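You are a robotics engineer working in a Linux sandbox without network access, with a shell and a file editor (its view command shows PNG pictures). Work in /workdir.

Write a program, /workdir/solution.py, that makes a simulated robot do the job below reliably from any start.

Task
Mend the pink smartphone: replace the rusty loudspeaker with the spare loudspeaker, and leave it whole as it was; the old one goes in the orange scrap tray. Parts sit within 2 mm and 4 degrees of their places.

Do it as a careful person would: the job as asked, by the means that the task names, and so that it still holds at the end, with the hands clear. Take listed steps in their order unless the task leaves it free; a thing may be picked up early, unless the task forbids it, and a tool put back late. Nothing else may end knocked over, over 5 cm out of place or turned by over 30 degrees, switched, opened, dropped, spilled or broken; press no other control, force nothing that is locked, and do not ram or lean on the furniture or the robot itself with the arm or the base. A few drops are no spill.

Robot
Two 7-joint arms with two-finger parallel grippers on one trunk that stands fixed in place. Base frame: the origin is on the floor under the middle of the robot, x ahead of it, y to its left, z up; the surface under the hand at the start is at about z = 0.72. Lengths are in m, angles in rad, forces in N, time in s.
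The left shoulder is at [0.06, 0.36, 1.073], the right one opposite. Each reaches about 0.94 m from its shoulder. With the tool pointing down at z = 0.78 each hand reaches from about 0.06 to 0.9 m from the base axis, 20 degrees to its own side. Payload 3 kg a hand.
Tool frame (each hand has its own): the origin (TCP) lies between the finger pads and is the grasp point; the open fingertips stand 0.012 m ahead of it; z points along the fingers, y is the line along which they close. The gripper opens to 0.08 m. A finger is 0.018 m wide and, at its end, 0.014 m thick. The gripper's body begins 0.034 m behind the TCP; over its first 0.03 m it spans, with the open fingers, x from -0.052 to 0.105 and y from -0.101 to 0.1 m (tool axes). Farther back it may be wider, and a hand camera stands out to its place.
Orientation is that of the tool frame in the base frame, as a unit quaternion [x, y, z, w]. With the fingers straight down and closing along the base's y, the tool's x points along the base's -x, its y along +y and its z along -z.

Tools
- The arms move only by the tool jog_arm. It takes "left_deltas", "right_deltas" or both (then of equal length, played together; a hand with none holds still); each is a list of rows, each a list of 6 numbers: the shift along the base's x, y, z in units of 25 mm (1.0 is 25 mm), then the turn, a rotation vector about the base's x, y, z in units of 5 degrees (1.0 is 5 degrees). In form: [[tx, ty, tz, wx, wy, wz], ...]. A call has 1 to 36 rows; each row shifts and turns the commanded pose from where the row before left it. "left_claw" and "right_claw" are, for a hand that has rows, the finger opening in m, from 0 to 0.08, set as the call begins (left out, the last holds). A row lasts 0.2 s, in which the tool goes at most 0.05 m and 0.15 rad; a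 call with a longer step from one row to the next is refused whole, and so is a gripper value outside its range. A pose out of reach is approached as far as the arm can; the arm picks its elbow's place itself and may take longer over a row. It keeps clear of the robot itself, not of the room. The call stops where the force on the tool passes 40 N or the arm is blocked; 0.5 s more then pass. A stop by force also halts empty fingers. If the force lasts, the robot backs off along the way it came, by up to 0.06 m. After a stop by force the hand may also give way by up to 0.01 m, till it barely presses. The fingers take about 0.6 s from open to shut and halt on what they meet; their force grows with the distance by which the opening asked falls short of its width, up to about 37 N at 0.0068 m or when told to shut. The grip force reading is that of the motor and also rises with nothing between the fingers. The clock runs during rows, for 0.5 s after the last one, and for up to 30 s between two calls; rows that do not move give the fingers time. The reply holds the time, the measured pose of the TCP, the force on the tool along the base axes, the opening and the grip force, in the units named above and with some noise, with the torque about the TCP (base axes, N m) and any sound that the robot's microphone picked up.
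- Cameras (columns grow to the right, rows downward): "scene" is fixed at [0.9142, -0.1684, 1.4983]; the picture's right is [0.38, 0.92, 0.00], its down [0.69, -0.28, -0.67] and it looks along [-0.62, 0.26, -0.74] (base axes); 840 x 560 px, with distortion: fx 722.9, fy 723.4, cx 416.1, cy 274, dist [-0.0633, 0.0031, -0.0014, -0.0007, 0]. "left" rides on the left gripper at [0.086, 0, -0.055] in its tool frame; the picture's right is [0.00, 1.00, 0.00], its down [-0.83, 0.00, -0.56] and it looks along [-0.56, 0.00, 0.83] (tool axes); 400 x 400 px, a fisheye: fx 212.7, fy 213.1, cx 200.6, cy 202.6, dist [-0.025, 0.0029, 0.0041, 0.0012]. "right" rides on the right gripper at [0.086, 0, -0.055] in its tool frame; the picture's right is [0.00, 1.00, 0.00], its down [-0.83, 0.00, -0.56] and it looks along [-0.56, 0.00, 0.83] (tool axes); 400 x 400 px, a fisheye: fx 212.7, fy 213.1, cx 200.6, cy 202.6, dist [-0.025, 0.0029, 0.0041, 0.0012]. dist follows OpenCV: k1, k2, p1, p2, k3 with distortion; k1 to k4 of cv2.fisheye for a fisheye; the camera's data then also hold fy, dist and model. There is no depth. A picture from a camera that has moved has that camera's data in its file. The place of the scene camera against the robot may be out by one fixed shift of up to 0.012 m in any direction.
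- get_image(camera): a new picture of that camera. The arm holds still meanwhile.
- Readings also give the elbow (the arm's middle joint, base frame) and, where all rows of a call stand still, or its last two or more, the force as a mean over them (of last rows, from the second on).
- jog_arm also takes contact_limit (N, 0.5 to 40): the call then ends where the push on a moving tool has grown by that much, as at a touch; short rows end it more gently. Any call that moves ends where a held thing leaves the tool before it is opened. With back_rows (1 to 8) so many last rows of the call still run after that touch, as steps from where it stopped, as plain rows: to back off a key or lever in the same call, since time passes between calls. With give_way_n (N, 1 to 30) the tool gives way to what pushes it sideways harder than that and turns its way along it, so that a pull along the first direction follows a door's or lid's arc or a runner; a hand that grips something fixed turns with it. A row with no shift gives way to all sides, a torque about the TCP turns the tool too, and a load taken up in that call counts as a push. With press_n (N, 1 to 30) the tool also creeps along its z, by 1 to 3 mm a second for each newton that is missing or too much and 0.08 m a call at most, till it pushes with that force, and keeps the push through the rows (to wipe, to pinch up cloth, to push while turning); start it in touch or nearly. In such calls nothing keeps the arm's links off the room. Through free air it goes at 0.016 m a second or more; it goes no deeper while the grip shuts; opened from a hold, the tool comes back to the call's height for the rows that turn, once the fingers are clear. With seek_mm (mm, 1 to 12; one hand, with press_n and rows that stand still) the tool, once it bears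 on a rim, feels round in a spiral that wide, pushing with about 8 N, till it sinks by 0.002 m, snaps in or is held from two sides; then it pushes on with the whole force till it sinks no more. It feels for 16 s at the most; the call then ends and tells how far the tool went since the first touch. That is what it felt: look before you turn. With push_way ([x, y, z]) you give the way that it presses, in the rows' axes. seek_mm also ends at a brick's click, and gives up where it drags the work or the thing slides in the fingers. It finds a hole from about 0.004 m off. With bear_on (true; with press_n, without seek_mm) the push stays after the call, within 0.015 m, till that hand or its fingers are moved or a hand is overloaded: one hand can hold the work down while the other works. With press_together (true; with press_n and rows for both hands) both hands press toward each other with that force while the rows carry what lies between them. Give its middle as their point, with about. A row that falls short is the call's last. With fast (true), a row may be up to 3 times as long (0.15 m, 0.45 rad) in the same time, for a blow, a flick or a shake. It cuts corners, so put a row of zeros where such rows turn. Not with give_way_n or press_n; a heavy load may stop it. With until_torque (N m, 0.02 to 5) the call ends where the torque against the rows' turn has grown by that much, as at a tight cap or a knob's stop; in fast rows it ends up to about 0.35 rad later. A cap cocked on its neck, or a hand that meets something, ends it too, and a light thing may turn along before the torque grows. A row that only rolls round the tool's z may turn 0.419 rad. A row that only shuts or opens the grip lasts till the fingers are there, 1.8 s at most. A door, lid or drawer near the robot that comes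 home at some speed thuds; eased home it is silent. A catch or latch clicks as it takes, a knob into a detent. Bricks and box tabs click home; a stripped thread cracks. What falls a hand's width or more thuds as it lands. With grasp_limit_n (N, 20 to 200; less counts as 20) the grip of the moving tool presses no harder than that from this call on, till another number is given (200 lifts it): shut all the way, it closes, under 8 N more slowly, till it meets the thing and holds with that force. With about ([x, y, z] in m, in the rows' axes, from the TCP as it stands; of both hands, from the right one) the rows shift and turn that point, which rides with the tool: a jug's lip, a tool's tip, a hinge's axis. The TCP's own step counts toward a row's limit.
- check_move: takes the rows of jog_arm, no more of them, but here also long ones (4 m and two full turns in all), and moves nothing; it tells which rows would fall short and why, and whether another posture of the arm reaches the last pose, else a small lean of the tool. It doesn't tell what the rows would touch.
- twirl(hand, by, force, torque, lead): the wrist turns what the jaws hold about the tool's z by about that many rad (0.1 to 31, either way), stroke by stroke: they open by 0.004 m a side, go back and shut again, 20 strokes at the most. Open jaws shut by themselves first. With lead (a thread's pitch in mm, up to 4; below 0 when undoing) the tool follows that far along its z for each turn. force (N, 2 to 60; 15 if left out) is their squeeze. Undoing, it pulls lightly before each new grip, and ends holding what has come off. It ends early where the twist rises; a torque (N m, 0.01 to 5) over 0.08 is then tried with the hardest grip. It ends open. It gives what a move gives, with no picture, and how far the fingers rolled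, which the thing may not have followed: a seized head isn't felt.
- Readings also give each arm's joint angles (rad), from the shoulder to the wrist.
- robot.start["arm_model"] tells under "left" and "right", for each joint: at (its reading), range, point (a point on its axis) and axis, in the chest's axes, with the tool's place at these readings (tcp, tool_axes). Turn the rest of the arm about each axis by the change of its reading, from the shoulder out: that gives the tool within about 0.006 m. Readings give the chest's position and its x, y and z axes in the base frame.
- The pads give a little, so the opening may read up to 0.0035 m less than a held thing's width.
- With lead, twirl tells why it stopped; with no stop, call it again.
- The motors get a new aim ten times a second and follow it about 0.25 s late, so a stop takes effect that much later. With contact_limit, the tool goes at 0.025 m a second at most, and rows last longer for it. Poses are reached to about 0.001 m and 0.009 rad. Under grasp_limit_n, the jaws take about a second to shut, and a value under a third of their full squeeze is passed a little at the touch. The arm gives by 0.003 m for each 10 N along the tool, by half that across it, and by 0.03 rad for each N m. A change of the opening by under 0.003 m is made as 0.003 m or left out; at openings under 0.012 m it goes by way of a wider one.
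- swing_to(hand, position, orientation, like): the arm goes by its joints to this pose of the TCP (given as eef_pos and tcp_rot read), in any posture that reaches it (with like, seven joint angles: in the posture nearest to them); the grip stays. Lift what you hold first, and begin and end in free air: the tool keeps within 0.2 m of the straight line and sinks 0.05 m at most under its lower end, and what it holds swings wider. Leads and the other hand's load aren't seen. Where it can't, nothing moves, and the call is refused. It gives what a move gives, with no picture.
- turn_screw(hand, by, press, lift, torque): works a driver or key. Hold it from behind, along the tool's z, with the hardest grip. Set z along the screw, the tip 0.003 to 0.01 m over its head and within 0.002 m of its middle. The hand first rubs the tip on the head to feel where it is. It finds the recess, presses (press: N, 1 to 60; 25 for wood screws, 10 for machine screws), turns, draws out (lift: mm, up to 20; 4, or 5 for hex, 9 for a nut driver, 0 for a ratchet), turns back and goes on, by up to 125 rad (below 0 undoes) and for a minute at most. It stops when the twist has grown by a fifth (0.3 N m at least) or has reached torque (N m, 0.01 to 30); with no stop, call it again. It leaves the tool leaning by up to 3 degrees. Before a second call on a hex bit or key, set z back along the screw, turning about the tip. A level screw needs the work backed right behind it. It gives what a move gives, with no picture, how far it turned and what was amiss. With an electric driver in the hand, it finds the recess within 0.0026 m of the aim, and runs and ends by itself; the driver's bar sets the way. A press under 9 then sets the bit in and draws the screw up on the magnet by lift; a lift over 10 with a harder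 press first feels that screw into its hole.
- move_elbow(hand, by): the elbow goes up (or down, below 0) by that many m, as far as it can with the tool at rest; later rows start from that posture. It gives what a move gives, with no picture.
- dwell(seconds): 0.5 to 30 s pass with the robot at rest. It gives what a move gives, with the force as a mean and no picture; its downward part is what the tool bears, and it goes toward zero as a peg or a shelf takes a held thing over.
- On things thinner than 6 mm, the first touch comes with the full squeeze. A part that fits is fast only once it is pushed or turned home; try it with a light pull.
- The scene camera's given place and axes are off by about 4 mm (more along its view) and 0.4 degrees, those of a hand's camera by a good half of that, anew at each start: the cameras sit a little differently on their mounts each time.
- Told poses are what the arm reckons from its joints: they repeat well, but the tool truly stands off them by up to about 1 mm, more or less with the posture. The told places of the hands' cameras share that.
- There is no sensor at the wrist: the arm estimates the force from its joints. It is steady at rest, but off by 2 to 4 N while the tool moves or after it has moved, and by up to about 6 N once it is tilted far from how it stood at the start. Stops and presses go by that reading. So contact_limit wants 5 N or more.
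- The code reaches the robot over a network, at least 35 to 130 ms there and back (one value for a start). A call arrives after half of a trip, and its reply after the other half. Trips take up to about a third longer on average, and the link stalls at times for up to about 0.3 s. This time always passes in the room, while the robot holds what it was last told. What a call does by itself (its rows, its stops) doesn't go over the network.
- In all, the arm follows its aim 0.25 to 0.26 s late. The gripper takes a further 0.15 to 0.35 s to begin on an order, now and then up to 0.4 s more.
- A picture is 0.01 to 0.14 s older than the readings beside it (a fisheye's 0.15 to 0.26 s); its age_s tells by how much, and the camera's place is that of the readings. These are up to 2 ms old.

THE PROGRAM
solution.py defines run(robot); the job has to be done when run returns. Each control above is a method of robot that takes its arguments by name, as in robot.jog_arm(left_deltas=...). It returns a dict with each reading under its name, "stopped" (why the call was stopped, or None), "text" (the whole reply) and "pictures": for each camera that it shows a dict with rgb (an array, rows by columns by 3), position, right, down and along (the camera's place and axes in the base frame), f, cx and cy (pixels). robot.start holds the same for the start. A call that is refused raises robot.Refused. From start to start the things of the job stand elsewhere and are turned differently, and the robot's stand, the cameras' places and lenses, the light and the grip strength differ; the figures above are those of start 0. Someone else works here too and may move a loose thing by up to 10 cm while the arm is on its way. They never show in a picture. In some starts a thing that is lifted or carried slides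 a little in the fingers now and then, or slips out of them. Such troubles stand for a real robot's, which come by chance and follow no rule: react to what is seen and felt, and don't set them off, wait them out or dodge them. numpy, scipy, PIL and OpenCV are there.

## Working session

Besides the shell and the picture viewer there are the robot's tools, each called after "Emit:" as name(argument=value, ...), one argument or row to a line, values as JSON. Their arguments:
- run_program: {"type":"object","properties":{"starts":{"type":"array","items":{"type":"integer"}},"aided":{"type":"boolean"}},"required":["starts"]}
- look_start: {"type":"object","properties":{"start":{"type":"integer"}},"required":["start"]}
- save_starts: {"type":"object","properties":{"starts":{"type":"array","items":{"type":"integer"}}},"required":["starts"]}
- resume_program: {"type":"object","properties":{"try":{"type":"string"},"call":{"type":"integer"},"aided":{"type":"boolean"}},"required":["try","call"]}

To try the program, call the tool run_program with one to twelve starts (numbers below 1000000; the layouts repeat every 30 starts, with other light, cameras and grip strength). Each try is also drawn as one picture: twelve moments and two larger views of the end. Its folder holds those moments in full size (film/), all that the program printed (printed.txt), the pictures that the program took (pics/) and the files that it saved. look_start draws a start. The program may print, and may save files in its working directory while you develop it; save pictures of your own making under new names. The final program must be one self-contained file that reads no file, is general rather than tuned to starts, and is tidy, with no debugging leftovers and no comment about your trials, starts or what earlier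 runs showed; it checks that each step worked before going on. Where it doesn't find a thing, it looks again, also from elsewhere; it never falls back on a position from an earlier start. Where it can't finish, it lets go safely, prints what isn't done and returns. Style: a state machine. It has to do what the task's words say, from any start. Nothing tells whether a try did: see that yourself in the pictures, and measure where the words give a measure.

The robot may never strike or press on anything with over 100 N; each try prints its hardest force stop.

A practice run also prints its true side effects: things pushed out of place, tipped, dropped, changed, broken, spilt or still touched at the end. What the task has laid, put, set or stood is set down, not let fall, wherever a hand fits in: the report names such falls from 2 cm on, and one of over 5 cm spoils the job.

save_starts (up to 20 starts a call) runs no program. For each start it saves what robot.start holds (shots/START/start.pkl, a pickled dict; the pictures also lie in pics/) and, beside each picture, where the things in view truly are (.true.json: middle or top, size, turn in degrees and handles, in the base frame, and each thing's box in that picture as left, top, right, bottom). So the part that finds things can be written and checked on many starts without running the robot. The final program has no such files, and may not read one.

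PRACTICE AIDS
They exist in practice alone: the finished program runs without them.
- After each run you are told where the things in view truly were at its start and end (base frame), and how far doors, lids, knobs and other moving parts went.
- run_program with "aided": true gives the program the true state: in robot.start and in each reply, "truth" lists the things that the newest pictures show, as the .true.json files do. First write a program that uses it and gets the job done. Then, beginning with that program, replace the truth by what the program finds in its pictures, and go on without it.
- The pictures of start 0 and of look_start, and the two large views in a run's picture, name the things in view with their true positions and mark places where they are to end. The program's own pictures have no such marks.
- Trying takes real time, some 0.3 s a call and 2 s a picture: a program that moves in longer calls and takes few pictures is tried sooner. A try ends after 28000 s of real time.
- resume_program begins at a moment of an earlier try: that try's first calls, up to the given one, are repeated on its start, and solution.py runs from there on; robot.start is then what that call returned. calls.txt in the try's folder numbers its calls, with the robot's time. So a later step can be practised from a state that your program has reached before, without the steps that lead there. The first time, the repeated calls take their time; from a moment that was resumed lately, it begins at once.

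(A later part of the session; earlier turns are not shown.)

```bash
cd /workdir; sed -n 620,1218p src/main.py
```

```text
        for _ in range(2):
            if not near(self.pose, goal, 0.0005, 0.3):
                self.move(goal, rest=1)

    def lower(self, goal):
        """Go straight down to a pose's height, gently. Gives how far above it a touch came."""
        if not self.move(at_height(self.pose, goal[2, 3]), 0.004, rest=1, contact_limit=12):
            self.rise(0.001)
        return self.height - goal[2, 3]

    def bear_down(self, by):
        """Aim lower; what the hand does not follow adds to its strain. False if it was stopped."""
        aim = self.height - self.strain - by
        free = self.rise(-by)
        self.strain = self.height - aim if free else 0.0
        return free

    def push(self, force, depth, until=lambda: False):
        """Push down in small steps to a force, or till `until` holds. False if nothing was met."""
        enough, floor = self.read("force")[2] + force, self.height - depth
        while self.read("force")[2] < enough and self.height > floor and not until():
            if not self.bear_down(0.0015):
                break
        return self.height > floor

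    def pull(self, until):
        """Pull up in small steps till `until` holds, or the work itself begins to lift."""
        start = aim = self.height
        while not until() and self.height < start + 0.008 and aim < start + 0.026:
            aim += 0.002
            if not self.rise(0.002):
                return
        self.strain = 0.0 if until() else start - aim

    def ease(self):
        """Take the force off after a push or a pull."""
        strain, self.strain = self.strain, 0.0
        if abs(strain) > 0.001:
            self.rise(strain - 0.0005)

    def set_fingers(self, opening):
        self.jog(np.zeros((6, 6)), **{f"{self.name}_claw": opening})

    def lift_to(self, z):
        if self.height < z - 0.005:
            self.move(at_height(self.pose, z), 0.02)

    def back_out(self):
        """Stop bracing, open, and leave backwards from under what the other hand holds."""
        self.bracing = False
        self.ease()
        self.rise(0.004)
        self.set_fingers(0.08)
        for back, up in ((0.03, 0.02), (0.1, 0.1)):
            self.move(frame(-back * levelled(self.pose)[:3, 0] + (0, 0, up)) @ self.pose, back / 3)

    def swing(self, x, y):
        """Go high over a place by the joints, with the elbow out of the other arm's way."""
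        self.parked = False
        self.lift_to(SWING_HEIGHT)
        tool = frame((x, y, SWING_HEIGHT), self.easy_yaw) @ FLIP
        reply = self.world.call("swing_to", hand=self.name, position=tool[:3, 3].tolist(), like=ELBOW_OUT,
                                orientation=Rotation.from_matrix(tool[:3, :3]).as_quat().tolist())
        if reply["stopped"]:
            raise Setback(f"the {self.name} arm was stopped in a swing")

    def stand_by(self, place):
        self.swing(place[0], place[1] + 0.24 * self.side)
        self.poised = True

    def park(self):
        if not self.parked:
            try:
                self.travel(frame((0.45, 0.5 * self.side, SWING_HEIGHT), self.easy_yaw))
            except Setback:
                self.swing(0.45, 0.5 * self.side)
            self.parked, self.poised = True, False

    def look(self):
        picture = self.world.call("get_image", camera=self.name)["pictures"][self.name]
        return Shot(picture, self.pose, self.read("finger_gap"), self.mount)

    def look_from(self, pose):
        self.travel(pose)
        return self.look()

    def look_round(self, place):
        """Pictures of a place with the wrist turned three ways, and one from straight above."""
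        views = [frame((*place[:2], BENCH + 0.11), self.easy_yaw * turn) for turn in (-0.8, 0, 1)]
        shots = []
        for view in views + [views[-1] @ frame((0.09, 0, -0.02))]:
            with suppress(Setback):
                shots.append(self.look_from(view))
        if len(shots) < 3:
            raise Setback(f"the {self.name} hand cannot get round the place to look at it")
        return shots

    @property
    def held(self):
        if not self.load:
            raise Setback(f"the {self.name} hand is empty")
        return self.load

    def holding_at(self, pose):
        """The hand's pose that puts what it holds at this pose."""
        return pose @ inv(self.held.in_hand)

    def lying_on(self, place, leans=(0,)):
        """The pose of what is held on a place, as nearly face up as these leans of the hand bring it."""
        hand = facing(place @ frame(yaw=90), self.easy_yaw)
        poses = sorted((hand @ frame(pitch=lean) @ self.held.in_hand for lean in leans), key=tilt_of)
        pose = poses[0] if tilt_of(poses[0]) < 102 else poses[-1]
        pose[:2, 3] = place[:2, 3]
        return raised(pose, place[2, 3] - lowest(self.held.piece, pose))

    def carry_over(self, pose):
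        """Bring what is held to just above a pose, clear of the phone and no higher than need be."""
        goal, piece = self.holding_at(pose), self.held.piece
        now = self.pose @ self.held.in_hand
        height = max(CARRY_HEIGHT, lowest(piece, self.held.origin) + 0.012, lowest(piece, pose) + 0.012)
        self.lift_to(self.height + height - lowest(piece, now))
        self.travel(raised(goal, height - lowest(piece, pose)), 0.02)

    def release(self):
        """Open just wide enough and go straight up."""
        width, self.load = self.held.width, None
        self.set_fingers(width + FINGER_ROOM)
        self.lift_to(CLEAR_HEIGHT)

    def set_down(self, pose):
        self.carry_over(pose)
        if self.lower(self.holding_at(pose)) > 0.009:
            raise Setback(f"something is in the way under the {self.held.piece.name}")
        self.release()


# ---------------------------------------------------------------- the job

class Job:
    def __init__(self, robot):
        self.world = World(robot)
        self.places = self.world.places
        self.hands = [Hand(self.world, "right"), Hand(self.world, "left")]
        self.spots = {}
        self.failed_grips = {piece: [] for piece in HANDLING}
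        self.state, self.visits, self.passed = next(iter(STATES)), Counter(), set()

    def run(self):
        try:
            while self.state and self.visits[self.state] < MOST_VISITS:
                self.state = self.step()
        except Exception as error:      # whatever the fault, the hands must still let go
            print(f"{self.state}: {error!r}")
        if not self.state:
            print("Done: the spare is in, the cover is on and the rusty loudspeaker lies in the tray.")
            return
        self.let_go()
        with suppress(Setback):
            self.clear_hands()
            self.passed.add("clear the hands")
        print("Not done:", ", ".join(goal for goal, proof in GOALS.items() if proof not in self.passed))

    def step(self):
        """Carry out the present state and give the next one."""
        action, thing, after_success, after_setback = STATES[self.state]
        self.visits[self.state] += 1
        self.world.at_work_on = thing
        try:
            action(self, thing)
        except Setback as setback:
            print(f"{self.state}: {setback}")
            self.let_go()
            return after_setback
        self.passed.add(self.state)
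        return after_success

    def let_go(self):
        """Take the force off, put back what is held and lift the hands from the work."""
        for hand in sorted(self.hands, key=lambda hand: hand.bracing):
            try:
                hand.ease()
                if hand.bracing:
                    hand.back_out()
                elif hand.load and hand.load.piece in self.world.clipped:
                    hand.release()
                elif hand.load:
                    hand.set_down(hand.load.origin)
            except Setback as setback:
                print(f"letting go: {setback}")
                with suppress(Setback):
                    if hand.load:
                        hand.lower(at_height(hand.pose, BENCH + GRIP_HEIGHT))
                        hand.release()
            with suppress(Setback):
                hand.lift_to(CLEAR_HEIGHT)

    # ------------------------------------------------------------ which hand

    @property
    def phone(self):
        return CLOSED_PHONE if COVER in self.world.clipped else OPEN_PHONE

    @property
    def holder(self):
        return self.places[self.phone.name]

    def hand_for(self, piece):
        """The hand that holds a piece; else the one at its end of the phone, if that can reach it."""
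        for hand in self.hands:
            if hand.load and hand.load.piece is piece:
                return hand
        hand = self.hands[int(HANDLING[piece].end * self.holder[1, 1] > 0)]
        place = self.places.get(piece.name, self.holder)[:2, 3]
        return hand if in_reach(place, hand.side) else self.other(hand)

    def other(self, hand):
        return self.hands[hand is self.hands[0]]

    def bring(self, hand):
        """Have this hand, and only this one, over the work."""
        self.other(hand).park()
        if not hand.poised:
            hand.stand_by(self.holder[:2, 3])
        return hand

    # ------------------------------------------------------------ finding things

    def looker(self, hand, place):
        """This hand, or the other if the place is out of its reach, with the fingers out of the view."""
        if hand.load:
            return hand
        if not in_reach(place, hand.side):
            hand = self.bring(self.other(hand))
        elif hand.parked:
            self.bring(hand)
        if hand.read("finger_gap") < 0.075:
            hand.lift_to(CLEAR_HEIGHT)
            hand.set_fingers(0.08)
        return hand

    def guesses(self, hand, thing):
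        """Where the thing may be, by looks from several places; none far from the work counts."""
        work = self.places.get(self.phone.name)
        for x, y in VANTAGES:
            place = (x, y * hand.side)
            shot = self.looker(hand, place).look_from(frame((*place, BENCH + 0.25), 0, 10))
            for guess in match([shot], thing, place, 0.3, [BENCH + 0.015 * thing.loose], 2):
                if work is None or norm((guess - work)[:2, 3]) < 0.3:
                    yield guess

    def measure(self, hand, thing, guess):
        """The thing's pose from two close looks at a guess, or None if it is not there."""
        hand = self.looker(hand, guess[:2, 3])
        above = at_height(levelled(guess), max(CLEAR_HEIGHT, guess[2, 3] + thing.top + 0.06))
        view = facing(above @ frame(yaw=90), hand.easy_yaw)
        try:
            shots = [hand.look_from(view @ frame((ahead, 0, 0))) for ahead in (0.07, 0.0)]
        except Setback as setback:
            print(f"looking for the {thing.name}: {setback}")
            return None
        return locate(shots, thing, guess)

    def sightings(self, hand, thing):
        """Poses, or None: at the thing's last place, round there, tumbled there, then elsewhere."""
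        def measured(guess):
            pose = self.measure(hand, thing, guess)
            if pose is None or near(facing(pose, yaw_of(guess)), guess, 0.04, 30):
                return pose
            return self.measure(hand, thing, pose)

        if thing.name in self.places:
            last = self.places[thing.name][:2, 3]
            yield measured(self.places[thing.name])
            shot = self.looker(hand, last).look_from(frame((*last, BENCH + 0.15), 0, 10))
            yield from map(measured, match([shot], thing, last, 0.17, [BENCH + 0.015 * thing.loose], 2))
            if thing in (SPARE, RUSTY):
                yield locate_tumbled(self.looker(hand, last).look_round(last), thing, last, self.world.ground)
        yield from map(measured, self.guesses(hand, thing))

    def find(self, hand, thing):
        for pose in self.sightings(hand, thing):
            if pose is not None:
                if not (thing.loose or thing.dark_spot) and thing.name in self.places:
                    pose = facing(pose, yaw_of(self.places[thing.name]))
                self.places[thing.name] = pose
                return pose
        raise Setback(f"the {thing.name} is nowhere to be seen")

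    # ------------------------------------------------------------ taking hold

    def over_on_spot(self, piece):
        """Whether a piece lies on its edge or face down on its bare spot."""
        if piece not in self.spots or piece.name not in self.places:
            return False
        pose = self.places[piece.name]
        return norm((pose - self.spots[piece])[:3, 3]) < 0.03 and tilt_of(pose) > 60

    def untried_grips(self, piece):
        """The grips on a loose piece that have not failed yet, those least like the failed ones first."""
        def apart(grip):
            return [norm((grip.pose - failed.pose)[:2, 3]) for failed in self.failed_grips[piece]
                    if failed.width == grip.width]

        grips = grips_on(piece, self.places[piece.name], self.world.ground)
        untried = [grip for grip in grips if min(apart(grip), default=1) > 0.006]
        return sorted(untried, key=lambda grip: len(apart(grip)))

    def next_grip(self, piece):
        """The grip to try now, turned as for fitting if the wrist allows, or leaning back to roll the piece over."""
        pose, hand, grips = self.places[piece.name], self.hand_for(piece), self.untried_grips(piece)
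        if not grips:
            raise Setback(f"the fingers have no room at the {piece.name}")
        grip = grips[0]
        as_fitted = facing(grip.pose, yaw_of(pose) + hand.easy_yaw - yaw_of(self.holder))
        turned = facing(grip.pose, hand.easy_yaw / 2)
        if tilt_of(pose) > 150 and self.over_on_spot(piece):
            turned = at_height(turned @ frame(pitch=LEANS[0]) @ frame((0, 0, 0.009)), BENCH + 0.0165)
        elif grip.width == HANDLING[piece].size[0] and abs(hand.angles(as_fitted)[0] - hand.easy_yaw) < 150:
            return grip._replace(pose=as_fitted)
        return Grip(turned, grip.width, False)

    def drag_clear(self, piece):
        """Draw a piece to where there is more room, with the shut fingertips on top of it."""
        pose, hand, ground = self.places[piece.name], self.bring(self.hand_for(piece)), self.world.ground
        body = apply(pose, on_box(piece, lattice(*[np.linspace(-1, 1, 9)] * 3)))

        def merit(shift):
            way = body + np.linspace(0, 1, 12)[:, None, None] * shift
            return -(ground(way) > way[..., 2] + 0.003).sum() / 20 + len(grips_on(piece, frame(shift) @ pose, ground))

        shift = max((0.03 * frame(yaw=heading)[:3, 0] for heading in range(0, 360, 15)), key=merit)
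        tips = facing(frame(body.mean(0), yaw_of(pose) + 90), hand.easy_yaw / 2)
        hand.travel(at_height(tips, CLEAR_HEIGHT))
        hand.set_fingers(0.0)
        hand.lower(at_height(tips, body[:, 2].max() + TIP_REACH + 0.003))
        hand.push(6, 0.025)
        hand.move(frame(shift) @ hand.pose, 0.004)
        hand.ease()
        hand.lift_to(CLEAR_HEIGHT)
        self.places[piece.name] = frame(shift) @ pose
        self.failed_grips[piece].clear()

    def take(self, hand, piece, pose, grip):
        """Come down on a piece and close the fingers on it."""
        in_hand = inv(grip.pose) @ pose
        above = max(grip.pose[2, 3] + 0.025, BENCH + 0.06)
        hand.travel(at_height(grip.pose, above))
        if grip.square:
            pose = confirm(hand.look(), piece, pose)
        goal = pose @ inv(in_hand)
        self.failed_grips[piece].append(grip)
        hand.set_fingers(grip.width + FINGER_ROOM)
        hand.align(at_height(goal, above))
        if hand.lower(goal) > 0.004:
            raise Setback(f"something is in the fingers' way at the {piece.name}")
        hand.set_fingers(0.0)
        if not hand.grips(grip.width):
            hand.set_fingers(grip.width + FINGER_ROOM)
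            raise Setback(f"the fingers missed the {piece.name}")
        in_hand[[0, 2], 3] = (inv(hand.pose) @ pose)[[0, 2], 3]
        hand.load = Load(piece, grip.width, in_hand, pose)
        self.failed_grips[piece].clear()

    def steady_holder(self, hand, brace):
        """Bear on the holder's plate with open fingers, one on each side of the phone."""
        hand.travel(at_height(self.find(hand, self.phone) @ brace, CLEAR_HEIGHT))
        confirm(hand.look(), self.phone, self.holder)
        hand.set_fingers(0.068)
        hand.align(raised(self.holder @ brace, 0.02))
        hand.bracing = True
        if hand.lower(raised(self.holder @ brace, 0.002)) > 0.002:
            raise Setback("something is in the way on the holder")
        if not hand.push(min(12 + 6 * self.visits[self.state], 30), 0.006):
            raise Setback("the holder is not under the fingers")

    # ------------------------------------------------------------ the states' actions

    def find_phone(self, phone):
        """A first, rough pose: the camera is not calibrated yet."""
        hand = self.hands[0]
        self.hands[1].park()
        self.places.pop(phone.name, None)
        hand.parked, hand.poised = False, True
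        for guess in self.guesses(hand, phone):
            shot = hand.look_from(frame((*guess[:2, 3], BENCH + 0.13)))
            for start in match([shot], phone, guess[:2, 3], 0.05, [BENCH]):
                pose, quality = fit([shot], phone, start, FREE)
                if quality > 0.6:
                    self.places[phone.name] = at_height(levelled(pose), BENCH)
                    return
        raise Setback("the phone is nowhere to be seen")

    def calibrate(self, phone):
        """Fit each camera's mount to views of the phone with the wrist turned three ways."""
        for hand in self.hands:
            shots = self.bring(hand).look_round(self.holder[:2, 3])
            pose, quality = fit(shots, phone, self.holder, reaches=(14, 10, 6, 3, 3), calibrate=True)
            if quality < 0.85:
                hand.mount[:] = 0
                raise Setback(f"the {hand.name} camera's views of the phone do not agree")
            self.places[phone.name] = right_way_round(shots, phone, pose)

    def find_room(self, piece):
        if self.over_on_spot(piece):
            return
        hand, (x, y) = self.bring(self.hand_for(piece)), HANDLING[piece].aside
        over = apply(self.holder, (0, y * (0.8 + 0.15 * (self.visits[self.state] % 3)), 0.27))
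        self.spots[piece] = bare_spot(hand.look_from(frame(over, 0, 10)), self.holder, (x, y))

    def unclip(self, piece):
        """Pull a piece straight up out of its clips while the other hand steadies the holder."""
        if piece not in self.world.clipped:
            return
        handling, hand = HANDLING[piece], self.hand_for(piece)
        helper = self.other(hand)
        for each in sorted(self.hands, key=lambda each: each.parked):
            each.stand_by(self.holder[:2, 3])
        self.steady_holder(helper, handling.brace)
        seat = self.holder @ handling.seat
        grip = seat @ frame((0, 0, GRIP_HEIGHT), -90 * handling.end, handling.lean)
        self.take(hand, piece, seat, Grip(grip, handling.size[0], True))
        hand.pull(lambda: piece not in self.world.clipped)
        if piece in self.world.clipped:
            raise Setback(f"the {piece.name} did not come out of its clips")
        hand.carry_over(hand.load.origin)
        helper.back_out()
        helper.park()

    def lay_down(self, piece):
        """Set a piece on its bare spot, as near face up and the right way round as one go brings it."""
        hand, spot = self.hand_for(piece), self.spots[piece]
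        pose = hand.lying_on(spot, LEANS)
        if tilt_of(hand.held.origin) < 10 and abs(yaw_of(inv(spot) @ pose)) > 135:
            pose = spot @ frame(yaw=-0.9 * hand.easy_yaw) @ inv(spot) @ pose
        hand.set_down(pose)

    def check_laid(self, cover):
        pose = self.find(self.bring(self.hand_for(cover)), cover)
        if not near(pose, at_height(levelled(pose), BENCH), 0.003, 2):
            raise Setback("the cover does not lie flat on the bench")

    def find_tray(self, tray):
        self.find(self.bring(self.hand_for(COVER)), tray)

    def scrap(self, speaker):
        hand = self.hand_for(speaker)
        for _ in range(3):
            floor = hand.lying_on(raised(self.places[TRAY.name], 0.004))
            hand.carry_over(floor)
            try:
                confirm(hand.look(), TRAY, self.places[TRAY.name])
            except Setback:
                self.find(hand, TRAY)
            else:
                hand.set_down(floor)
                return
        raise Setback("the tray does not stay in one place")

    def check_scrapped(self, speaker):
        hand = self.bring(self.hand_for(speaker))
        pose, tray = self.find(hand, speaker), self.find(hand, TRAY)
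        if (abs((inv(tray) @ pose)[:3, 3]) > (0.045, 0.037, 0.02)).any():
            raise Setback(f"the {speaker.name} is not in the tray")

    def measure_holder(self, piece):
        self.find(self.bring(self.hand_for(piece)), self.phone)

    def check_lie(self, piece):
        first_sight = piece.name not in self.places
        pose = self.find(self.bring(self.hand_for(piece)), piece)
        if first_sight and pose[2, 3] > BENCH + 0.004:
            self.places["spare's rest"] = levelled(pose)
        if not self.next_grip(piece).square:
            raise Setback(f"the {piece.name} cannot be gripped squarely as it lies")

    def fetch(self, piece):
        if piece in self.world.clipped:
            raise Setback(f"the {piece.name} sits in its clips")
        self.take(self.bring(self.hand_for(piece)), piece, self.places[piece.name], self.next_grip(piece))

    def regain(self, piece):
        hand = self.bring(self.hand_for(piece))
        self.find(hand, piece)
        if piece not in self.world.clipped and not self.untried_grips(piece):
            self.drag_clear(piece)
            self.find(hand, piece)
        self.fetch(piece)

    def bring_to_seat(self, piece):
        self.hand_for(piece).carry_over(self.holder @ HANDLING[piece].seat)

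    def line_up(self, piece):
        """From over the seat, see where the holder is and how the piece lies in the fingers."""
        hand = self.hand_for(piece)
        shot = hand.look()
        self.places[self.phone.name] = confirm(shot, self.phone, self.holder)
        held, quality = fit([shot], piece, hand.pose @ hand.held.in_hand, UNTILTED, (10, 5, 3))
        if quality < 0.55:
            raise Setback(f"the {piece.name} lies askew in the fingers")
        hand.load = hand.load._replace(in_hand=inv(hand.pose) @ held)

    def insert(self, piece):
        hand = self.hand_for(piece)
        hand.align(hand.holding_at(raised(self.holder @ HANDLING[piece].seat, 0.005)))
        hand.push(30, 0.009, lambda: piece in self.world.clipped)
        hand.ease()
        hand.release()

    def press_home(self, piece):
        """Unless a piece has snapped in, see that it lies on its seat and press it with the fingertips."""
        def home():
            return piece in self.world.clipped

        if home():
            return
        hand = self.hand_for(piece)
        pose, seat = self.find(hand, piece), self.holder @ HANDLING[piece].seat
        leeway = 0.002 + 0.0003 * self.visits[self.state]
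        if not (near(pose, seat, 0.005, 5) and norm((pose - seat)[:2, 3]) < leeway):
            raise Setback(f"the {piece.name} does not lie on its seat")
        for shove in (0.0015, 0.003, 0.0039):
            hand.set_fingers(0.0)
            tips = facing(levelled(pose) @ frame(yaw=90), hand.easy_yaw)
            hand.align(at_height(tips, seat[2, 3] + piece.top + 0.018))
            hand.push(29, 0.009, home)
            if not home():
                hand.bear_down(shove)
            hand.ease()
            hand.rise(0.008)
            if home():
                return
        raise Setback(f"the {piece.name} did not snap in")

    def inspect(self, piece):
        hand = self.bring(self.hand_for(piece))
        seat = self.find(hand, self.phone) @ HANDLING[piece].seat
        if not near(self.find(hand, piece), seat, 0.004, 5):
            raise Setback(f"the {piece.name} is not seen in its seat")

    def clear_hands(self, _=None):
        for hand in sorted(self.hands, key=lambda hand: -hand.height):
            hand.park()


def fitting(piece, name, afterwards):
    """The states that take a loose piece into its clips."""
    return {
        f"measure for {name}": (Job.measure_holder, piece, f"look at {name}", f"find room to right {name}"),
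        f"look at {name}": (Job.check_lie, piece, f"fetch {name}", f"find room to right {name}"),
        f"find room to right {name}": (Job.find_room, piece, f"pick up {name}", f"find room to right {name}"),
        f"pick up {name}": (Job.regain, piece, f"right {name}", f"press {name}"),
        f"right {name}": (Job.lay_down, piece, f"measure for {name}", f"measure for {name}"),
        f"fetch {name}": (Job.fetch, piece, f"bring {name}", f"press {name}"),
        f"bring {name}": (Job.bring_to_seat, piece, f"line up {name}", f"press {name}"),
        f"line up {name}": (Job.line_up, piece, f"insert {name}", f"measure for {name}"),
        f"insert {name}": (Job.insert, piece, f"press {name}", f"press {name}"),
        f"press {name}": (Job.press_home, piece, f"inspect {name}", f"measure for {name}"),
        f"inspect {name}": (Job.inspect, piece, afterwards, f"inspect {name}"),
    }


VANTAGES = [(0.49, 0.12), (0.49, -0.12), (0.38, 0.25), (0.6, 0.25), (0.38, -0.05), (0.62, -0.05)]
MOST_VISITS = 12

# state: (action, its thing, the next state, the state after a setback)
STATES = {
    "find the phone": (Job.find_phone, CLOSED_PHONE, "calibrate", "find the phone"),
    "calibrate": (Job.calibrate, CLOSED_PHONE, "find the tray", "find the phone"),
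    "find the tray": (Job.find_tray, TRAY, "find room", "find the tray"),
    "find room": (Job.find_room, COVER, "unclip the cover", "find room"),

    "unclip the cover": (Job.unclip, COVER, "lay the cover down", "unclip the cover"),
    "lay the cover down": (Job.lay_down, COVER, "check the laid cover", "check the laid cover"),
    "check the laid cover": (Job.check_laid, COVER, "unclip the rusty one", "find other room"),
    "find other room": (Job.find_room, COVER, "regain the cover", "find other room"),
    "regain the cover": (Job.regain, COVER, "lay the cover down", "unclip the cover"),

    "unclip the rusty one": (Job.unclip, RUSTY, "scrap the rusty one", "unclip the rusty one"),
    "scrap the rusty one": (Job.scrap, RUSTY, "check the tray", "check the tray"),
    "check the tray": (Job.check_scrapped, RUSTY, "measure for the spare", "regain the rusty one"),
    "regain the rusty one": (Job.regain, RUSTY, "scrap the rusty one", "unclip the rusty one"),

    **fitting(SPARE, "the spare", "measure for the cover"),
    **fitting(COVER, "the cover", "clear the hands"),

    "clear the hands": (Job.clear_hands, None, None, "clear the hands"),
}

# what is to be done: the state that proves it
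GOALS = {
    "put the rusty loudspeaker in the tray": "check the tray",
    "fit the spare": "inspect the spare",
    "close the mended phone": "inspect the cover",
    "clear the hands": "clear the hands",
}


def run(robot):
    Job(robot).run()
```

```bash
cd /workdir; cat dev/sum.sh; cat dev/h2.py; cat dev/trace.py; cat dev/ed.py; cat dev/build.sh; for s in 22 24 26; do echo == $s; head -30 runs/034_start$s/printed.txt; done
```

```text
#!/bin/sh
# usage: sum.sh run_dir [max lines] [start pattern]
sed -n "/${3:-DROP\|slipped}/,\$p" /workdir/runs/$1/log.txt | grep -v " fit \| align \| lower \| push \|== \|left the tool\|slipped out\|heard\|does not lie on its seat\|squarely\|changed by as much" | sed 's/loudspeaker//; s/  */ /g; s/\[[0-9, ]*\] (/(/; s/take \(.*\) (.*) grip/take \1/; s/jog_arm.*stopped in/stop/' | cut -c1-140 | head -${2:-30}
import sys,pickle,glob,os; sys.path.insert(0,'/workdir/src')
from main import *
np.set_printoptions(suppress=True,linewidth=200)
THINGS=dict(closed=CLOSED_PHONE,open=OPEN_PHONE,tray=TRAY,cover=COVER,spare=SPARE,rusty=RUSTY)
def rundir(r): return r if '/' in r else glob.glob(f'/workdir/runs/{r}*')[0]
def shot(run,n):
    d=pickle.load(open(f'{rundir(run)}/s{n:03d}.pkl','rb')); s=Shot(d['pic'],d['pose'],d['gap'],d['mount']); s.d=d; s.n=n; s.truth=d['truth']; return s
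def P(p):
    e=Rotation.from_matrix(p[:3,:3]).as_euler('ZYX',degrees=True); return f"({p[0,3]*1e3:.1f} {p[1,3]*1e3:.1f} {p[2,3]*1e3:.1f}|{e[0]:.1f} {e[1]:.1f} {e[2]:.1f})"
def draw(s,thing=None,pose=None,scale=1,reach=3):
    im=cv2.resize(s.lens['rgb'],None,fx=scale,fy=scale,interpolation=cv2.INTER_CUBIC).copy()
    if thing:
        e=find_edges(s,thing,pose,reach); m=misses(s,pose,e) if len(e) else []
        for r,mi in zip(e,m):
            p=(s.project(apply(pose,r[:3]))+.5)*scale-.5
            cv2.circle(im,(int(round(p[0])),int(round(p[1]))),1,(0,255,0) if abs(mi)<1 and r[7]>.5 else (255,0,0),-1)
    cv2.putText(im,str(s.n),(4,14),0,.5,(0,255,255)); return im
def sheet(ims,cols,f='/workdir/dev/m.png'):
    ims=list(ims)
    while len(ims)%cols: ims.append(np.zeros_like(ims[0]))
    cv2.imwrite(f,np.vstack([np.hstack(ims[i:i+cols]) for i in range(0,len(ims),cols)])[...,::-1])
def old_shot(run,name):
    d=pickle.load(open(f'{run}/{name}.pkl','rb')); L=d['last']; mounts,_=pickle.load(open(run+'/cal.pk','rb'))
    h=min(('left','right'),key=lambda h:norm(np.array(L[h+'_eef_pos'])-d['pic']['position']))
    T=frame(L[h+'_eef_pos']); T[:3,:3]=Rotation.from_quat(L[h+'_tcp_rot']).as_matrix()
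    s=Shot(d['pic'],T@FLIP,L[h+'_finger_gap'],mounts[h]); s.truth={t['name']:t for t in d['truth'] or [] if 'centre' in t}; s.n=name; return s
OLD_RUNS=['/workdir/runs/013_start9']+sorted(glob.glob('/workdir/runs/014_*'))
if __name__=='__main__':
    sc=float(sys.argv[2]); sheet([draw(shot(sys.argv[1],int(n)),scale=sc) for n in sys.argv[4:]],int(sys.argv[3]))


# ======================= dev instrumentation =======================
def _instrument():
    import sys, pickle, time, functools
    g = globals(); T = {'n': 0, 'job': None, 'truth': {}}
    np.set_printoptions(suppress=True, linewidth=200)
    def P(p):
        e = Rotation.from_matrix(p[:3, :3]).as_euler('ZYX', degrees=True)
        return f"({p[0,3]*1e3:.1f} {p[1,3]*1e3:.1f} {p[2,3]*1e3:.1f}|{e[0]:.1f} {e[1]:.1f} {e[2]:.1f})"
    NAMES = {'back cover': 'pink back cover', 'phone': 'pink back cover', 'scrap tray': 'orange scrap tray'}
    def tr(thing):
        for k, t in T['truth'].items():
            if k == NAMES.get(thing.name, thing.name) or (thing.name.startswith('rusty') and 'loudspeaker' in k and 'spare' not in k and 'rest' not in k):
                return f" truth {t['centre']} {t.get('yaw', 0) + 90} t{t.get('tilt')}"
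        return ''
    def log(*a):
        j = T['job']; print(f"[{T['n']} {j.world.readings['time']:.0f}s]", *a)
    call = World.call
    def call2(self, control, **kw):
        r = call(self, control, **kw); T['n'] += 1
        for t in r.get('truth') or []:
            if 'centre' in t: T['truth'][t['name']] = t
        ex = [l[:140] for l in r['text'].split('\n') if l and not l.startswith(('left', 'right', 'chest', 'time', 'stops so far'))]
        if control != 'get_image' and ex: log('   !', control, [k for k in kw if k.endswith('deltas')], ex)
        return r
    World.call = call2
    look = Hand.look
    def look2(self):
        s = look(self); s.n = T['n']
        pickle.dump(dict(pic=s.lens, pose=s.hand_pose, gap=self.read('finger_gap'), mount=self.mount.copy(), state=T['job'].state, truth=dict(T['truth']),
                         places=dict(T['job'].places), in_hand=self.load.in_hand if self.load else None), open(f"s{T['n']:03d}.pkl", 'wb'))
        return s
    Hand.look = look2
    fit0 = g['fit']
    def fit2(shots, thing, pose, axes=LEVEL, *a, **k):
        p, q = fit0(shots, thing, pose, axes, *a, **k)
        log('  fit', thing.name, [s.n for s in shots], ''.join(map(str, axes)), P(p), 'd', P(inv(pose) @ p), f'q={q:.2f}' + tr(thing), (shots[0].mount * 1e3).round(1) if k.get('calibrate') else '')
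        return p, q
    g['fit'] = fit2
    spot0 = g['bare_spot']
    def spot2(s, h, w):
        p = spot0(s, h, w); log('  spot', P(inv(h) @ p)); return p
    g['bare_spot'] = spot2
    tumbled0 = g['locate_tumbled']
    def tumbled2(shots, piece, place, ground):
        p = tumbled0(shots, piece, place, ground)
        log('  tumbled', piece.name, [s.n for s in shots], 'none' if p is None else f"{P(p @ frame((0, 0, .00275)))} t{tilt_of(p):.0f} {agreement(shots, piece, p[None], ground, .0012)[0]:.2f}", tr(piece))
        return p
    g['locate_tumbled'] = tumbled2
    take0 = Job.take
    def take2(self, hand, piece, pose, grip):
        log('  take', piece.name, P(pose), 'grip', P(grip.pose), grip.width, grip.square, tr(piece)); return take0(self, hand, piece, pose, grip)
    Job.take = take2
    def wrap_hand(name):
        f = getattr(Hand, name)
        def w(self, *a, **k):
            r = f(self, *a, **k)
            goal = 'err ' + P(inv(a[0]) @ self.pose) if a and isinstance(a[0], np.ndarray) and a[0].shape == (4, 4) else ''
            log('  ', self.name, name, P(self.pose), goal, 'F', self.read('force'), 'gap', self.read('finger_gap'), r if r is not None else '', np.round(self.read('joint angles'), 1) if name in ('push', 'swing') else '')
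            return r
        setattr(Hand, name, w)
    for n in g.get('TRACE', ('lower', 'push', 'align')): wrap_hand(n)
    init = Job.__init__
    def init2(self, robot): init(self, robot); T['job'] = self
    Job.__init__ = init2
    def named(n, f):
        def w(job, thing): log('==', n, f'cpu {time.process_time():.0f}'); return f(job, thing)
        return w
    for n, (f, *rest) in list(STATES.items()): STATES[n] = (named(n, f), *rest)
    run0 = g['run']
    def run2(robot):
        out = sys.stdout; sys.stdout = open('log.txt', 'w', buffering=1)
        try: run0(robot)
        finally:
            sys.stdout = out
            print(''.join([l for l in open('log.txt') if not l.startswith('[')][-g.get('TAIL', 4):]), end='')
    g['run'] = run2
_instrument()
F='/workdir/src/main.py'
s=open(F).read()
def rep(a,b,n=1):
    global s
    assert s.count(a)==n,(s.count(a),a)
    s=s.replace(a,b); open(F,'w').write(s)
def between(a,b,new):
    global s
    assert s.count(a)==1,(s.count(a),a)
    i=s.index(a); j=s.index(b,i); s=s[:i]+new+s[j:]; open(F,'w').write(s)
#!/bin/sh
cd /workdir; cat src/main.py "$@" dev/trace.py > solution.py; python3 -m py_compile solution.py && echo built
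== 22
line up the spare: the phone is no longer where it was
line up the spare: the phone is no longer where it was
line up the spare: the phone is no longer where it was
Not done: fit the spare, close the mended phone
== 24
pick up the spare: the right hand did not get to its place
looking for the spare loudspeaker: the right hand did not get to its place
press the spare: the right hand did not get to its place
Not done: fit the spare, close the mended phone
== 26
line up the spare: the phone is no longer where it was
line up the spare: the phone is no longer where it was
line up the spare: the phone is no longer where it was
Not done: fit the spare, close the mended phone
```

```bash
cd /workdir; for s in 22 24 26; do echo == $s; sed -n '/== measure for the spare/,$p' runs/034_start$s/log.txt | sed 's/loudspeaker//' | cut -c1-190 | head -45; done
```

```text
== 22
[170 255s] == measure for the spare cpu 12
[175 260s]   fit phone [173, 175] 015 (400.2 -79.8 720.0|0.1 0.0 0.0) d (0.1 5.6 0.0|0.1 0.0 0.0) q=1.00 truth [0.399, 0.257, 0.724] 1.0 t0 
[175 260s] == look at the spare cpu 13
[186 281s]   fit spare  [184, 186] 012345 (294.3 -224.5 727.7|22.4 -0.2 0.3) d (-0.0 -0.8 -2.3|-1.6 -0.2 0.3) q=0.99 truth [0.294, -0.225, 0.731] 22.0 t0 
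[186 281s]   fit spare  [184, 186] 0125 (294.3 -224.5 727.6|22.3 0.0 0.0) d (-0.0 -0.0 -0.0|-0.1 0.0 0.0) q=0.99 truth [0.294, -0.225, 0.731] 22.0 t0 
[186 281s] == fetch the spare cpu 17
[186 281s]   take spare  (294.3 -224.5 727.6|22.3 0.0 0.0) grip (294.3 -224.5 742.1|-67.7 0.0 0.0) 0.05 True  truth [0.294, -0.225, 0.731] 22.0 t0
[188 284s]   fit spare  [188] 015 (294.6 -224.7 727.6|22.1 0.0 0.0) d (0.2 -0.3 0.0|-0.2 0.0 0.0) q=1.00 truth [0.294, -0.225, 0.731] 22.0 t0 
[190 288s]    left align (294.6 -224.7 779.6|-67.8 -0.2 -0.1) err (0.0 0.0 -0.4|0.1 -0.2 -0.1) F [1.0, 0.9, 0.9] gap 0.059  
[191 290s]    left lower (294.7 -224.4 743.1|-67.8 -0.2 -0.1) err (-0.2 0.2 1.0|0.1 -0.2 -0.1) F [1.9, 2.3, 0.8] gap 0.059 0.0009722207860644039 
[192 292s] == bring the spare cpu 17
[194 296s] == line up the spare cpu 17
[195 296s]   fit phone [195] 015 (400.2 -79.8 720.0|0.1 0.0 0.0) d (0.0 -0.0 0.0|-0.0 0.0 0.0) q=0.00 truth [0.399, 0.257, 0.724] 1.0 t0 
line up the spare: the phone is no longer where it was
[197 301s]    left lower (294.7 -224.6 744.5|-68.2 0.2 0.1) err (0.3 0.2 1.9|-0.3 0.2 0.1) F [1.8, 1.4, 4.2] gap 0.0488 0.001897979384965387 
[199 305s] == measure for the spare cpu 17
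[205 311s]   fit phone [203, 205] 015 (400.1 -80.2 720.0|0.1 0.0 0.0) d (-0.1 -3.4 0.0|0.1 0.0 0.0) q=0.99 truth [0.399, 0.257, 0.724] 1.0 t0 
[205 311s] == look at the spare cpu 18
[210 318s]   fit spare  [208, 210] 012345 (295.1 -224.6 727.5|21.7 0.2 -0.9) d (0.3 -1.1 -2.5|-2.3 0.2 -0.9) q=0.99 truth [0.295, -0.225, 0.731] 22.0 t0 
[210 318s]   fit spare  [208, 210] 0125 (295.1 -224.5 727.6|21.7 0.0 0.0) d (0.0 0.1 0.1|0.0 0.0 0.0) q=1.00 truth [0.295, -0.225, 0.731] 22.0 t0 
[210 318s] == fetch the spare cpu 19
[210 318s]   take spare  (295.1 -224.5 727.6|21.7 0.0 0.0) grip (295.1 -224.5 742.1|-68.3 0.0 0.0) 0.05 True  truth [0.295, -0.225, 0.731] 22.0 t0
[212 320s]   fit spare  [212] 015 (295.1 -224.6 727.6|21.8 0.0 0.0) d (-0.0 -0.1 0.0|0.1 0.0 0.0) q=1.00 truth [0.295, -0.225, 0.731] 22.0 t0 
[216 326s]    left align (294.7 -224.1 779.9|-68.4 0.1 0.3) err (-0.6 -0.1 -0.1|-0.2 0.1 0.3) F [1.6, 0.0, 0.5] gap 0.0588  
[217 328s]    left lower (294.4 -224.2 742.5|-68.4 0.1 0.3) err (-0.6 -0.5 0.4|-0.2 0.1 0.3) F [1.1, 1.8, 1.5] gap 0.0588 0.0004399592602321034 
[218 330s] == bring the spare cpu 19
[220 334s] == line up the spare cpu 19
[221 334s]   fit phone [221] 015 (400.1 -80.2 720.0|0.1 0.0 0.0) d (0.0 0.0 0.0|0.0 0.0 0.0) q=0.00 truth [0.399, 0.257, 0.724] 1.0 t0 
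line up the spare: the phone is no longer where it was
[223 340s]    left lower (294.9 -224.0 743.0|-68.4 -0.1 0.3) err (0.1 0.1 0.4|-0.2 -0.1 0.3) F [1.2, 1.9, 1.3] gap 0.0488 0.0003989298308205713 
[225 343s] == measure for the spare cpu 19
[231 349s]   fit phone [229, 231] 015 (400.1 -79.7 720.0|0.1 0.0 0.0) d (0.0 -5.5 0.0|0.1 0.0 0.0) q=1.00 truth [0.399, 0.257, 0.724] 1.0 t0 
[231 349s] == look at the spare cpu 19
[236 354s]   fit spare  [234, 236] 012345 (295.1 -224.6 727.9|21.6 0.5 0.0) d (-0.1 -1.1 -2.1|-2.4 0.5 0.0) q=0.98 truth [0.295, -0.225, 0.731] 22.0 t0 
[236 354s]   fit spare  [234, 236] 0125 (295.2 -224.6 728.1|21.7 0.0 0.0) d (0.0 0.0 0.2|0.1 0.0 0.0) q=1.00 truth [0.295, -0.225, 0.731] 22.0 t0 
[236 354s] == fetch the spare cpu 20
[236 354s]   take spare  (295.2 -224.6 728.1|21.7 0.0 0.0) grip (295.2 -224.6 742.6|-68.3 0.0 0.0) 0.05 True  truth [0.295, -0.225, 0.731] 22.0 t0
[238 356s]   fit spare  [238] 015 (295.1 -224.4 728.1|21.4 0.0 0.0) d (0.0 0.2 0.0|-0.3 0.0 0.0) q=1.00 truth [0.295, -0.225, 0.731] 22.0 t0 
[242 362s]    left align (294.7 -224.7 779.6|-68.6 0.1 -0.3) err (0.1 -0.5 -0.4|0.1 0.1 -0.3) F [1.3, 1.5, 0.7] gap 0.0588  
[243 364s]    left lower (294.8 -224.7 742.6|-68.6 0.1 -0.3) err (0.2 -0.4 -0.0|0.1 0.1 -0.3) F [2.0, 0.4, 1.8] gap 0.0588 -8.822542572617387e-06 
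[244 366s] == bring the spare cpu 20
[246 370s] == line up the spare cpu 20
[247 370s]   fit phone [247] 015 (400.1 -79.7 720.0|0.1 0.0 0.0) d (0.0 0.0 0.0|-0.0 0.0 0.0) q=0.00 truth [0.399, 0.257, 0.724] 1.0 t0 
line up the spare: the phone is no longer where it was
[249 376s]    left lower (294.8 -225.1 742.5|-68.8 -0.1 0.1) err (0.4 -0.5 -0.2|-0.2 -0.1 0.1) F [0.7, 0.9, 2.6] gap 0.0488 -0.00019827478618628103 
== 24
[153 216s] == measure for the spare cpu 8
[158 220s]   fit phone [156, 158] 015 (400.3 -80.4 720.0|-0.4 0.0 0.0) d (-0.0 4.9 0.0|-0.4 0.0 0.0) q=0.98 truth [0.4, 0.24, 0.724] 0.0 t0 
[158 220s] == look at the spare cpu 8
[169 241s]   fit spare  [167, 169] 012345 (287.3 -265.2 727.0|5.0 0.1 -0.5) d (0.3 1.9 5.0|-3.0 0.1 -0.5) q=0.99 truth [0.287, -0.265, 0.731] 5.0 t0 
[169 241s]   fit spare  [167, 169] 0125 (287.3 -265.2 727.0|5.1 0.0 0.0) d (0.0 0.0 -0.0|0.0 0.0 0.0) q=0.99 truth [0.287, -0.265, 0.731] 5.0 t0 
[169 241s] == fetch the spare cpu 12
[169 241s]   take spare  (287.3 -265.2 727.0|5.1 0.0 0.0) grip (287.3 -265.2 741.5|-84.9 0.0 0.0) 0.05 True  truth [0.287, -0.265, 0.731] 5.0 t0
[171 244s]   fit spare  [171] 015 (287.0 -265.4 727.0|4.7 0.0 0.0) d (-0.3 -0.2 0.0|-0.3 0.0 0.0) q=1.00 truth [0.287, -0.265, 0.731] 5.0 t0 
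[175 249s]    left align (287.3 -265.6 780.7|-85.2 -0.2 -0.0) err (0.2 0.2 0.7|0.0 -0.2 -0.0) F [-1.1, 0.0, 1.3] gap 0.059  
[176 252s]    left lower (287.2 -265.6 741.1|-85.2 -0.2 -0.0) err (0.2 0.1 -0.4|0.0 -0.2 -0.0) F [0.4, -0.8, 1.4] gap 0.059 -0.0004225621839302196 
[177 254s] == bring the spare cpu 12
[179 258s] == line up the spare cpu 12
[180 258s]   fit phone [180] 015 (400.3 -80.4 720.0|-0.4 0.0 0.0) d (0.0 0.0 0.0|-0.0 0.0 0.0) q=0.00 truth [0.4, 0.24, 0.724] 0.0 t0 
line up the spare: the phone is no longer where it was
[182 264s]    left lower (288.1 -266.2 742.5|-85.5 -0.0 0.2) err (0.6 1.0 1.2|-0.3 -0.0 0.2) F [-0.3, 2.7, 6.1] gap 0.0488 0.001200538376253668 
[184 267s] == measure for the spare cpu 12
[190 273s]   fit phone [188, 190] 015 (400.4 -79.7 720.0|-0.1 0.0 0.0) d (0.1 -5.3 0.0|-0.1 0.0 0.0) q=1.00 truth [0.4, 0.24, 0.724] 0.0 t0 
[190 273s] == look at the spare cpu 13
[195 278s]   fit spare  [193, 195] 012345 (287.7 -265.6 727.1|4.3 -0.4 -1.5) d (-0.3 -0.9 -2.9|-3.7 -0.4 -1.5) q=1.00 truth [0.287, -0.266, 0.731] 5.0 t0 
[195 278s]   fit spare  [193, 195] 0125 (287.7 -265.4 727.1|4.3 0.0 0.0) d (-0.0 0.1 0.0|-0.0 0.0 0.0) q=1.00 truth [0.287, -0.266, 0.731] 5.0 t0 
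[195 278s] == fetch the spare cpu 14
[195 278s]   take spare  (287.7 -265.4 727.1|4.3 0.0 0.0) grip (287.7 -265.4 741.6|-85.7 0.0 0.0) 0.05 True  truth [0.287, -0.266, 0.731] 5.0 t0
[197 280s]   fit spare  [197] 015 (287.6 -265.6 727.1|4.1 0.0 0.0) d (-0.1 -0.1 0.0|-0.2 0.0 0.0) q=1.00 truth [0.287, -0.266, 0.731] 5.0 t0 
[201 286s]    left align (287.7 -264.7 779.8|-85.7 0.0 0.0) err (-0.9 0.2 -0.2|0.2 0.0 0.0) F [1.1, 1.3, 0.0] gap 0.0588  
[202 288s]    left lower (287.9 -265.5 741.9|-85.7 0.0 0.0) err (-0.1 0.3 0.3|0.2 0.0 0.0) F [-0.8, 0.2, 1.3] gap 0.0588 0.0002734502616711376 
[203 290s] == bring the spare cpu 14
bring the spare: the spare  slipped out of the fingers
[205 292s] == press the spare cpu 14
[211 298s]   fit spare  [209, 211] 012345 (288.0 -288.6 719.0|5.7 0.3 -0.4) d (0.3 -1.8 -3.0|-2.3 0.3 -0.4) q=0.97 truth [0.287, -0.289, 0.723] 6.0 t0 
[211 298s]   fit spare  [209, 211] 0125 (288.0 -288.5 719.1|5.7 0.0 0.0) d (0.0 0.1 0.1|0.0 0.0 0.0) q=1.00 truth [0.287, -0.289, 0.723] 6.0 t0 
[216 303s]   fit spare  [214, 216] 012345 (287.8 -288.9 719.1|6.2 -0.2 -1.3) d (-0.3 -1.6 -2.9|-1.8 -0.2 -1.3) q=0.99 truth [0.287, -0.289, 0.723] 6.0 t0 
[216 303s]   fit spare  [214, 216] 0125 (287.8 -288.7 719.2|6.2 0.0 0.0) d (-0.0 0.2 0.1|-0.0 0.0 0.0) q=0.99 truth [0.287, -0.289, 0.723] 6.0 t0 
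press the spare: the spare  does not lie on its seat
[216 303s] == measure for the spare cpu 17
[221 308s]   fit phone [219, 221] 015 (400.5 -79.4 720.0|-0.1 0.0 0.0) d (0.1 -2.7 0.0|-0.1 0.0 0.0) q=1.00 truth [0.4, 0.24, 0.724] 0.0 t0 
[221 308s] == look at the spare cpu 17
[226 313s]   fit spare  [224, 226] 012345 (287.9 -288.5 719.4|6.2 0.3 1.5) d (0.1 -1.1 -2.6|-1.8 0.3 1.5) q=1.00 truth [0.287, -0.289, 0.723] 6.0 t0 
[226 313s]   fit spare  [224, 226] 0125 (287.9 -288.6 719.4|6.2 0.0 0.0) d (0.0 -0.1 0.0|0.0 0.0 0.0) q=1.00 truth [0.287, -0.289, 0.723] 6.0 t0 
[226 313s] == fetch the spare cpu 18
[226 313s]   take spare  (287.9 -288.6 720.0|6.2 0.0 0.0) grip (287.9 -288.6 734.5|-83.8 0.0 0.0) 0.05 True  truth [0.287, -0.289, 0.723] 6.0 t0
[228 316s]   fit spare  [228] 015 (287.6 -288.1 720.0|6.0 0.0 0.0) d (-0.2 0.5 0.0|-0.2 0.0 0.0) q=1.00 truth [0.287, -0.289, 0.723] 6.0 t0 
[230 319s]    left align (287.9 -288.4 779.8|-83.8 0.2 0.0) err (0.3 0.2 -0.2|0.2 0.2 0.0) F [0.4, 0.3, 0.4] gap 0.0588  
[231 322s]    left lower (287.8 -287.9 734.0|-83.8 0.2 0.0) err (-0.2 0.2 -0.5|0.2 0.2 0.0) F [-0.2, -1.0, 0.9] gap 0.0588 -0.0004999999999999449 
[232 324s] == bring the spare cpu 18
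[234 329s] == line up the spare cpu 18
== 26
[147 228s] == measure for the spare cpu 8
[152 232s]   fit phone [150, 152] 015 (400.4 -80.2 720.0|0.0 0.0 0.0) d (-0.6 3.2 0.0|0.0 0.0 0.0) q=0.98 truth [0.4, 0.241, 0.724] 0.0 t0 
[152 232s] == look at the spare cpu 8
[163 256s]   fit spare  [161, 163] 012345 (330.2 -281.2 727.7|-20.1 -0.5 -0.4) d (0.3 -1.7 -2.3|3.9 -0.5 -0.4) q=0.99 truth [0.329, -0.281, 0.731] -20.0 t0 
[163 256s]   fit spare  [161, 163] 0125 (330.2 -281.2 727.6|-20.3 0.0 0.0) d (-0.0 0.0 -0.0|-0.2 0.0 0.0) q=1.00 truth [0.329, -0.281, 0.731] -20.0 t0 
[163 256s] == fetch the spare cpu 12
[163 256s]   take spare  (330.2 -281.2 727.6|-20.3 0.0 0.0) grip (330.2 -281.2 742.1|-110.3 0.0 0.0) 0.05 True  truth [0.329, -0.281, 0.731] -20.0 t0
[166 259s]   fit spare  [166] 015 (329.8 -281.6 727.6|-20.7 0.0 0.0) d (-0.2 -0.5 0.0|-0.4 0.0 0.0) q=1.00 truth [0.329, -0.281, 0.731] -20.0 t0 
[170 264s]    left align (329.7 -281.8 780.3|-110.7 0.0 0.2) err (0.2 -0.0 0.3|-0.0 0.0 0.2) F [-1.5, 0.0, 0.0] gap 0.059  
[171 267s]    left lower (329.9 -282.1 742.1|-110.7 0.0 0.2) err (0.4 0.3 -0.0|-0.0 0.0 0.2) F [0.6, 0.7, 0.0] gap 0.059 -3.5359565033865614e-05 
[172 270s] == bring the spare cpu 12
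[174 273s] == line up the spare cpu 12
[175 273s]   fit phone [175] 015 (400.4 -80.2 720.0|0.0 0.0 0.0) d (0.0 0.0 0.0|0.0 0.0 0.0) q=0.00 truth [0.4, 0.241, 0.724] 0.0 t0 
line up the spare: the phone is no longer where it was
[177 279s]    left lower (328.8 -281.5 742.3|-110.4 -0.1 0.3) err (-0.0 -1.0 0.1|0.3 -0.1 0.3) F [0.1, -1.0, 0.2] gap 0.0488 0.00010087537260827784 
[179 282s] == measure for the spare cpu 12
[185 289s]   fit phone [183, 185] 015 (400.9 -80.1 720.0|-0.1 0.0 0.0) d (0.4 -2.8 0.0|-0.1 0.0 0.0) q=0.81 truth [0.4, 0.241, 0.724] 0.0 t0 
[185 289s] == look at the spare cpu 13
[190 294s]   fit spare  [188, 190] 012345 (329.9 -281.2 728.4|-20.4 0.0 1.6) d (-0.4 1.7 6.4|3.6 0.0 1.6) q=0.99 truth [0.329, -0.281, 0.731] -20.0 t0 
[190 294s]   fit spare  [188, 190] 0125 (329.9 -281.3 728.5|-20.4 0.0 0.0) d (0.0 -0.2 0.1|-0.0 0.0 0.0) q=1.00 truth [0.329, -0.281, 0.731] -20.0 t0 
[190 294s] == fetch the spare cpu 14
[190 294s]   take spare  (329.9 -281.3 728.5|-20.4 0.0 0.0) grip (329.9 -281.3 743.0|-110.4 0.0 0.0) 0.05 True  truth [0.329, -0.281, 0.731] -20.0 t0
[192 296s]   fit spare  [192] 015 (329.8 -280.8 728.5|-21.1 0.0 0.0) d (-0.2 0.5 0.0|-0.7 0.0 0.0) q=1.00 truth [0.329, -0.281, 0.731] -20.0 t0 
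[196 302s]    left align (329.6 -280.6 779.6|-111.3 -0.0 -0.2) err (-0.1 -0.3 -0.4|-0.2 -0.0 -0.2) F [-0.8, 0.9, 0.9] gap 0.0587  
[197 305s]    left lower (329.6 -281.0 743.4|-111.3 -0.0 -0.2) err (0.3 -0.2 0.4|-0.2 -0.0 -0.2) F [-0.4, -0.5, 0.7] gap 0.0587 0.0004448796299529878 
[198 307s] == bring the spare cpu 14
[200 311s] == line up the spare cpu 14
[201 311s]   fit phone [201] 015 (400.9 -80.1 720.0|-0.1 0.0 0.0) d (-0.0 0.0 0.0|0.0 0.0 0.0) q=0.00 truth [0.4, 0.241, 0.724] 0.0 t0 
line up the spare: the phone is no longer where it was
[203 317s]    left lower (329.8 -281.2 743.6|-111.0 0.3 0.2) err (0.1 0.1 0.2|0.1 0.3 0.2) F [-0.1, 0.7, 0.9] gap 0.0488 0.00020036026632419546 
[205 320s] == measure for the spare cpu 14
[211 326s]   fit phone [209, 211] 015 (400.9 -80.7 720.0|-0.1 0.0 0.0) d (0.0 -3.6 0.0|-0.1 0.0 0.0) q=0.98 truth [0.4, 0.241, 0.724] 0.0 t0 
[211 326s] == look at the spare cpu 14
[216 332s]   fit spare  [214, 216] 012345 (330.3 -281.6 727.9|-20.4 -0.8 -0.1) d (-0.6 2.0 5.9|3.6 -0.8 -0.1) q=1.00 truth [0.33, -0.281, 0.731] -20.0 t0 
[216 332s]   fit spare  [214, 216] 0125 (330.3 -281.6 727.8|-20.5 0.0 0.0) d (-0.0 -0.0 -0.1|-0.2 0.0 0.0) q=1.00 truth [0.33, -0.281, 0.731] -20.0 t0 
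[216 332s] == fetch the spare cpu 15
[216 332s]   take spare  (330.3 -281.6 727.8|-20.5 0.0 0.0) grip (330.3 -281.6 742.3|-110.5 0.0 0.0) 0.05 True  truth [0.33, -0.281, 0.731] -20.0 t0
[218 334s]   fit spare  [218] 015 (330.6 -281.8 727.8|-20.9 0.0 0.0) d (0.3 -0.1 0.0|-0.3 0.0 0.0) q=1.00 truth [0.33, -0.281, 0.731] -20.0 t0 
[222 340s]    left align (331.1 -281.4 779.9|-110.8 0.3 -0.1) err (-0.5 0.4 -0.1|0.1 0.3 -0.1) F [-1.4, 0.7, 1.2] gap 0.0587  
[223 342s]    left lower (330.7 -281.6 742.3|-110.8 0.3 0.0) err (-0.2 0.0 -0.0|0.1 0.3 0.0) F [0.2, 0.4, 1.7] gap 0.0587 -4.963851674921749e-06 
[224 345s] == bring the spare cpu 15
[226 349s] == line up the spare cpu 15
[227 349s]   fit phone [227] 015 (400.9 -80.7 720.0|-0.1 0.0 0.0) d (0.0 0.0 0.0|0.0 0.0 0.0) q=0.00 truth [0.4, 0.241, 0.724] 0.0 t0 
line up the spare: the phone is no longer where it was
[229 354s]    left lower (330.5 -282.6 742.9|-110.9 0.1 0.2) err (0.9 0.2 0.6|-0.1 0.1 0.2) F [-0.3, -0.2, 0.5] gap 0.0488 0.0006005379601496941 
```

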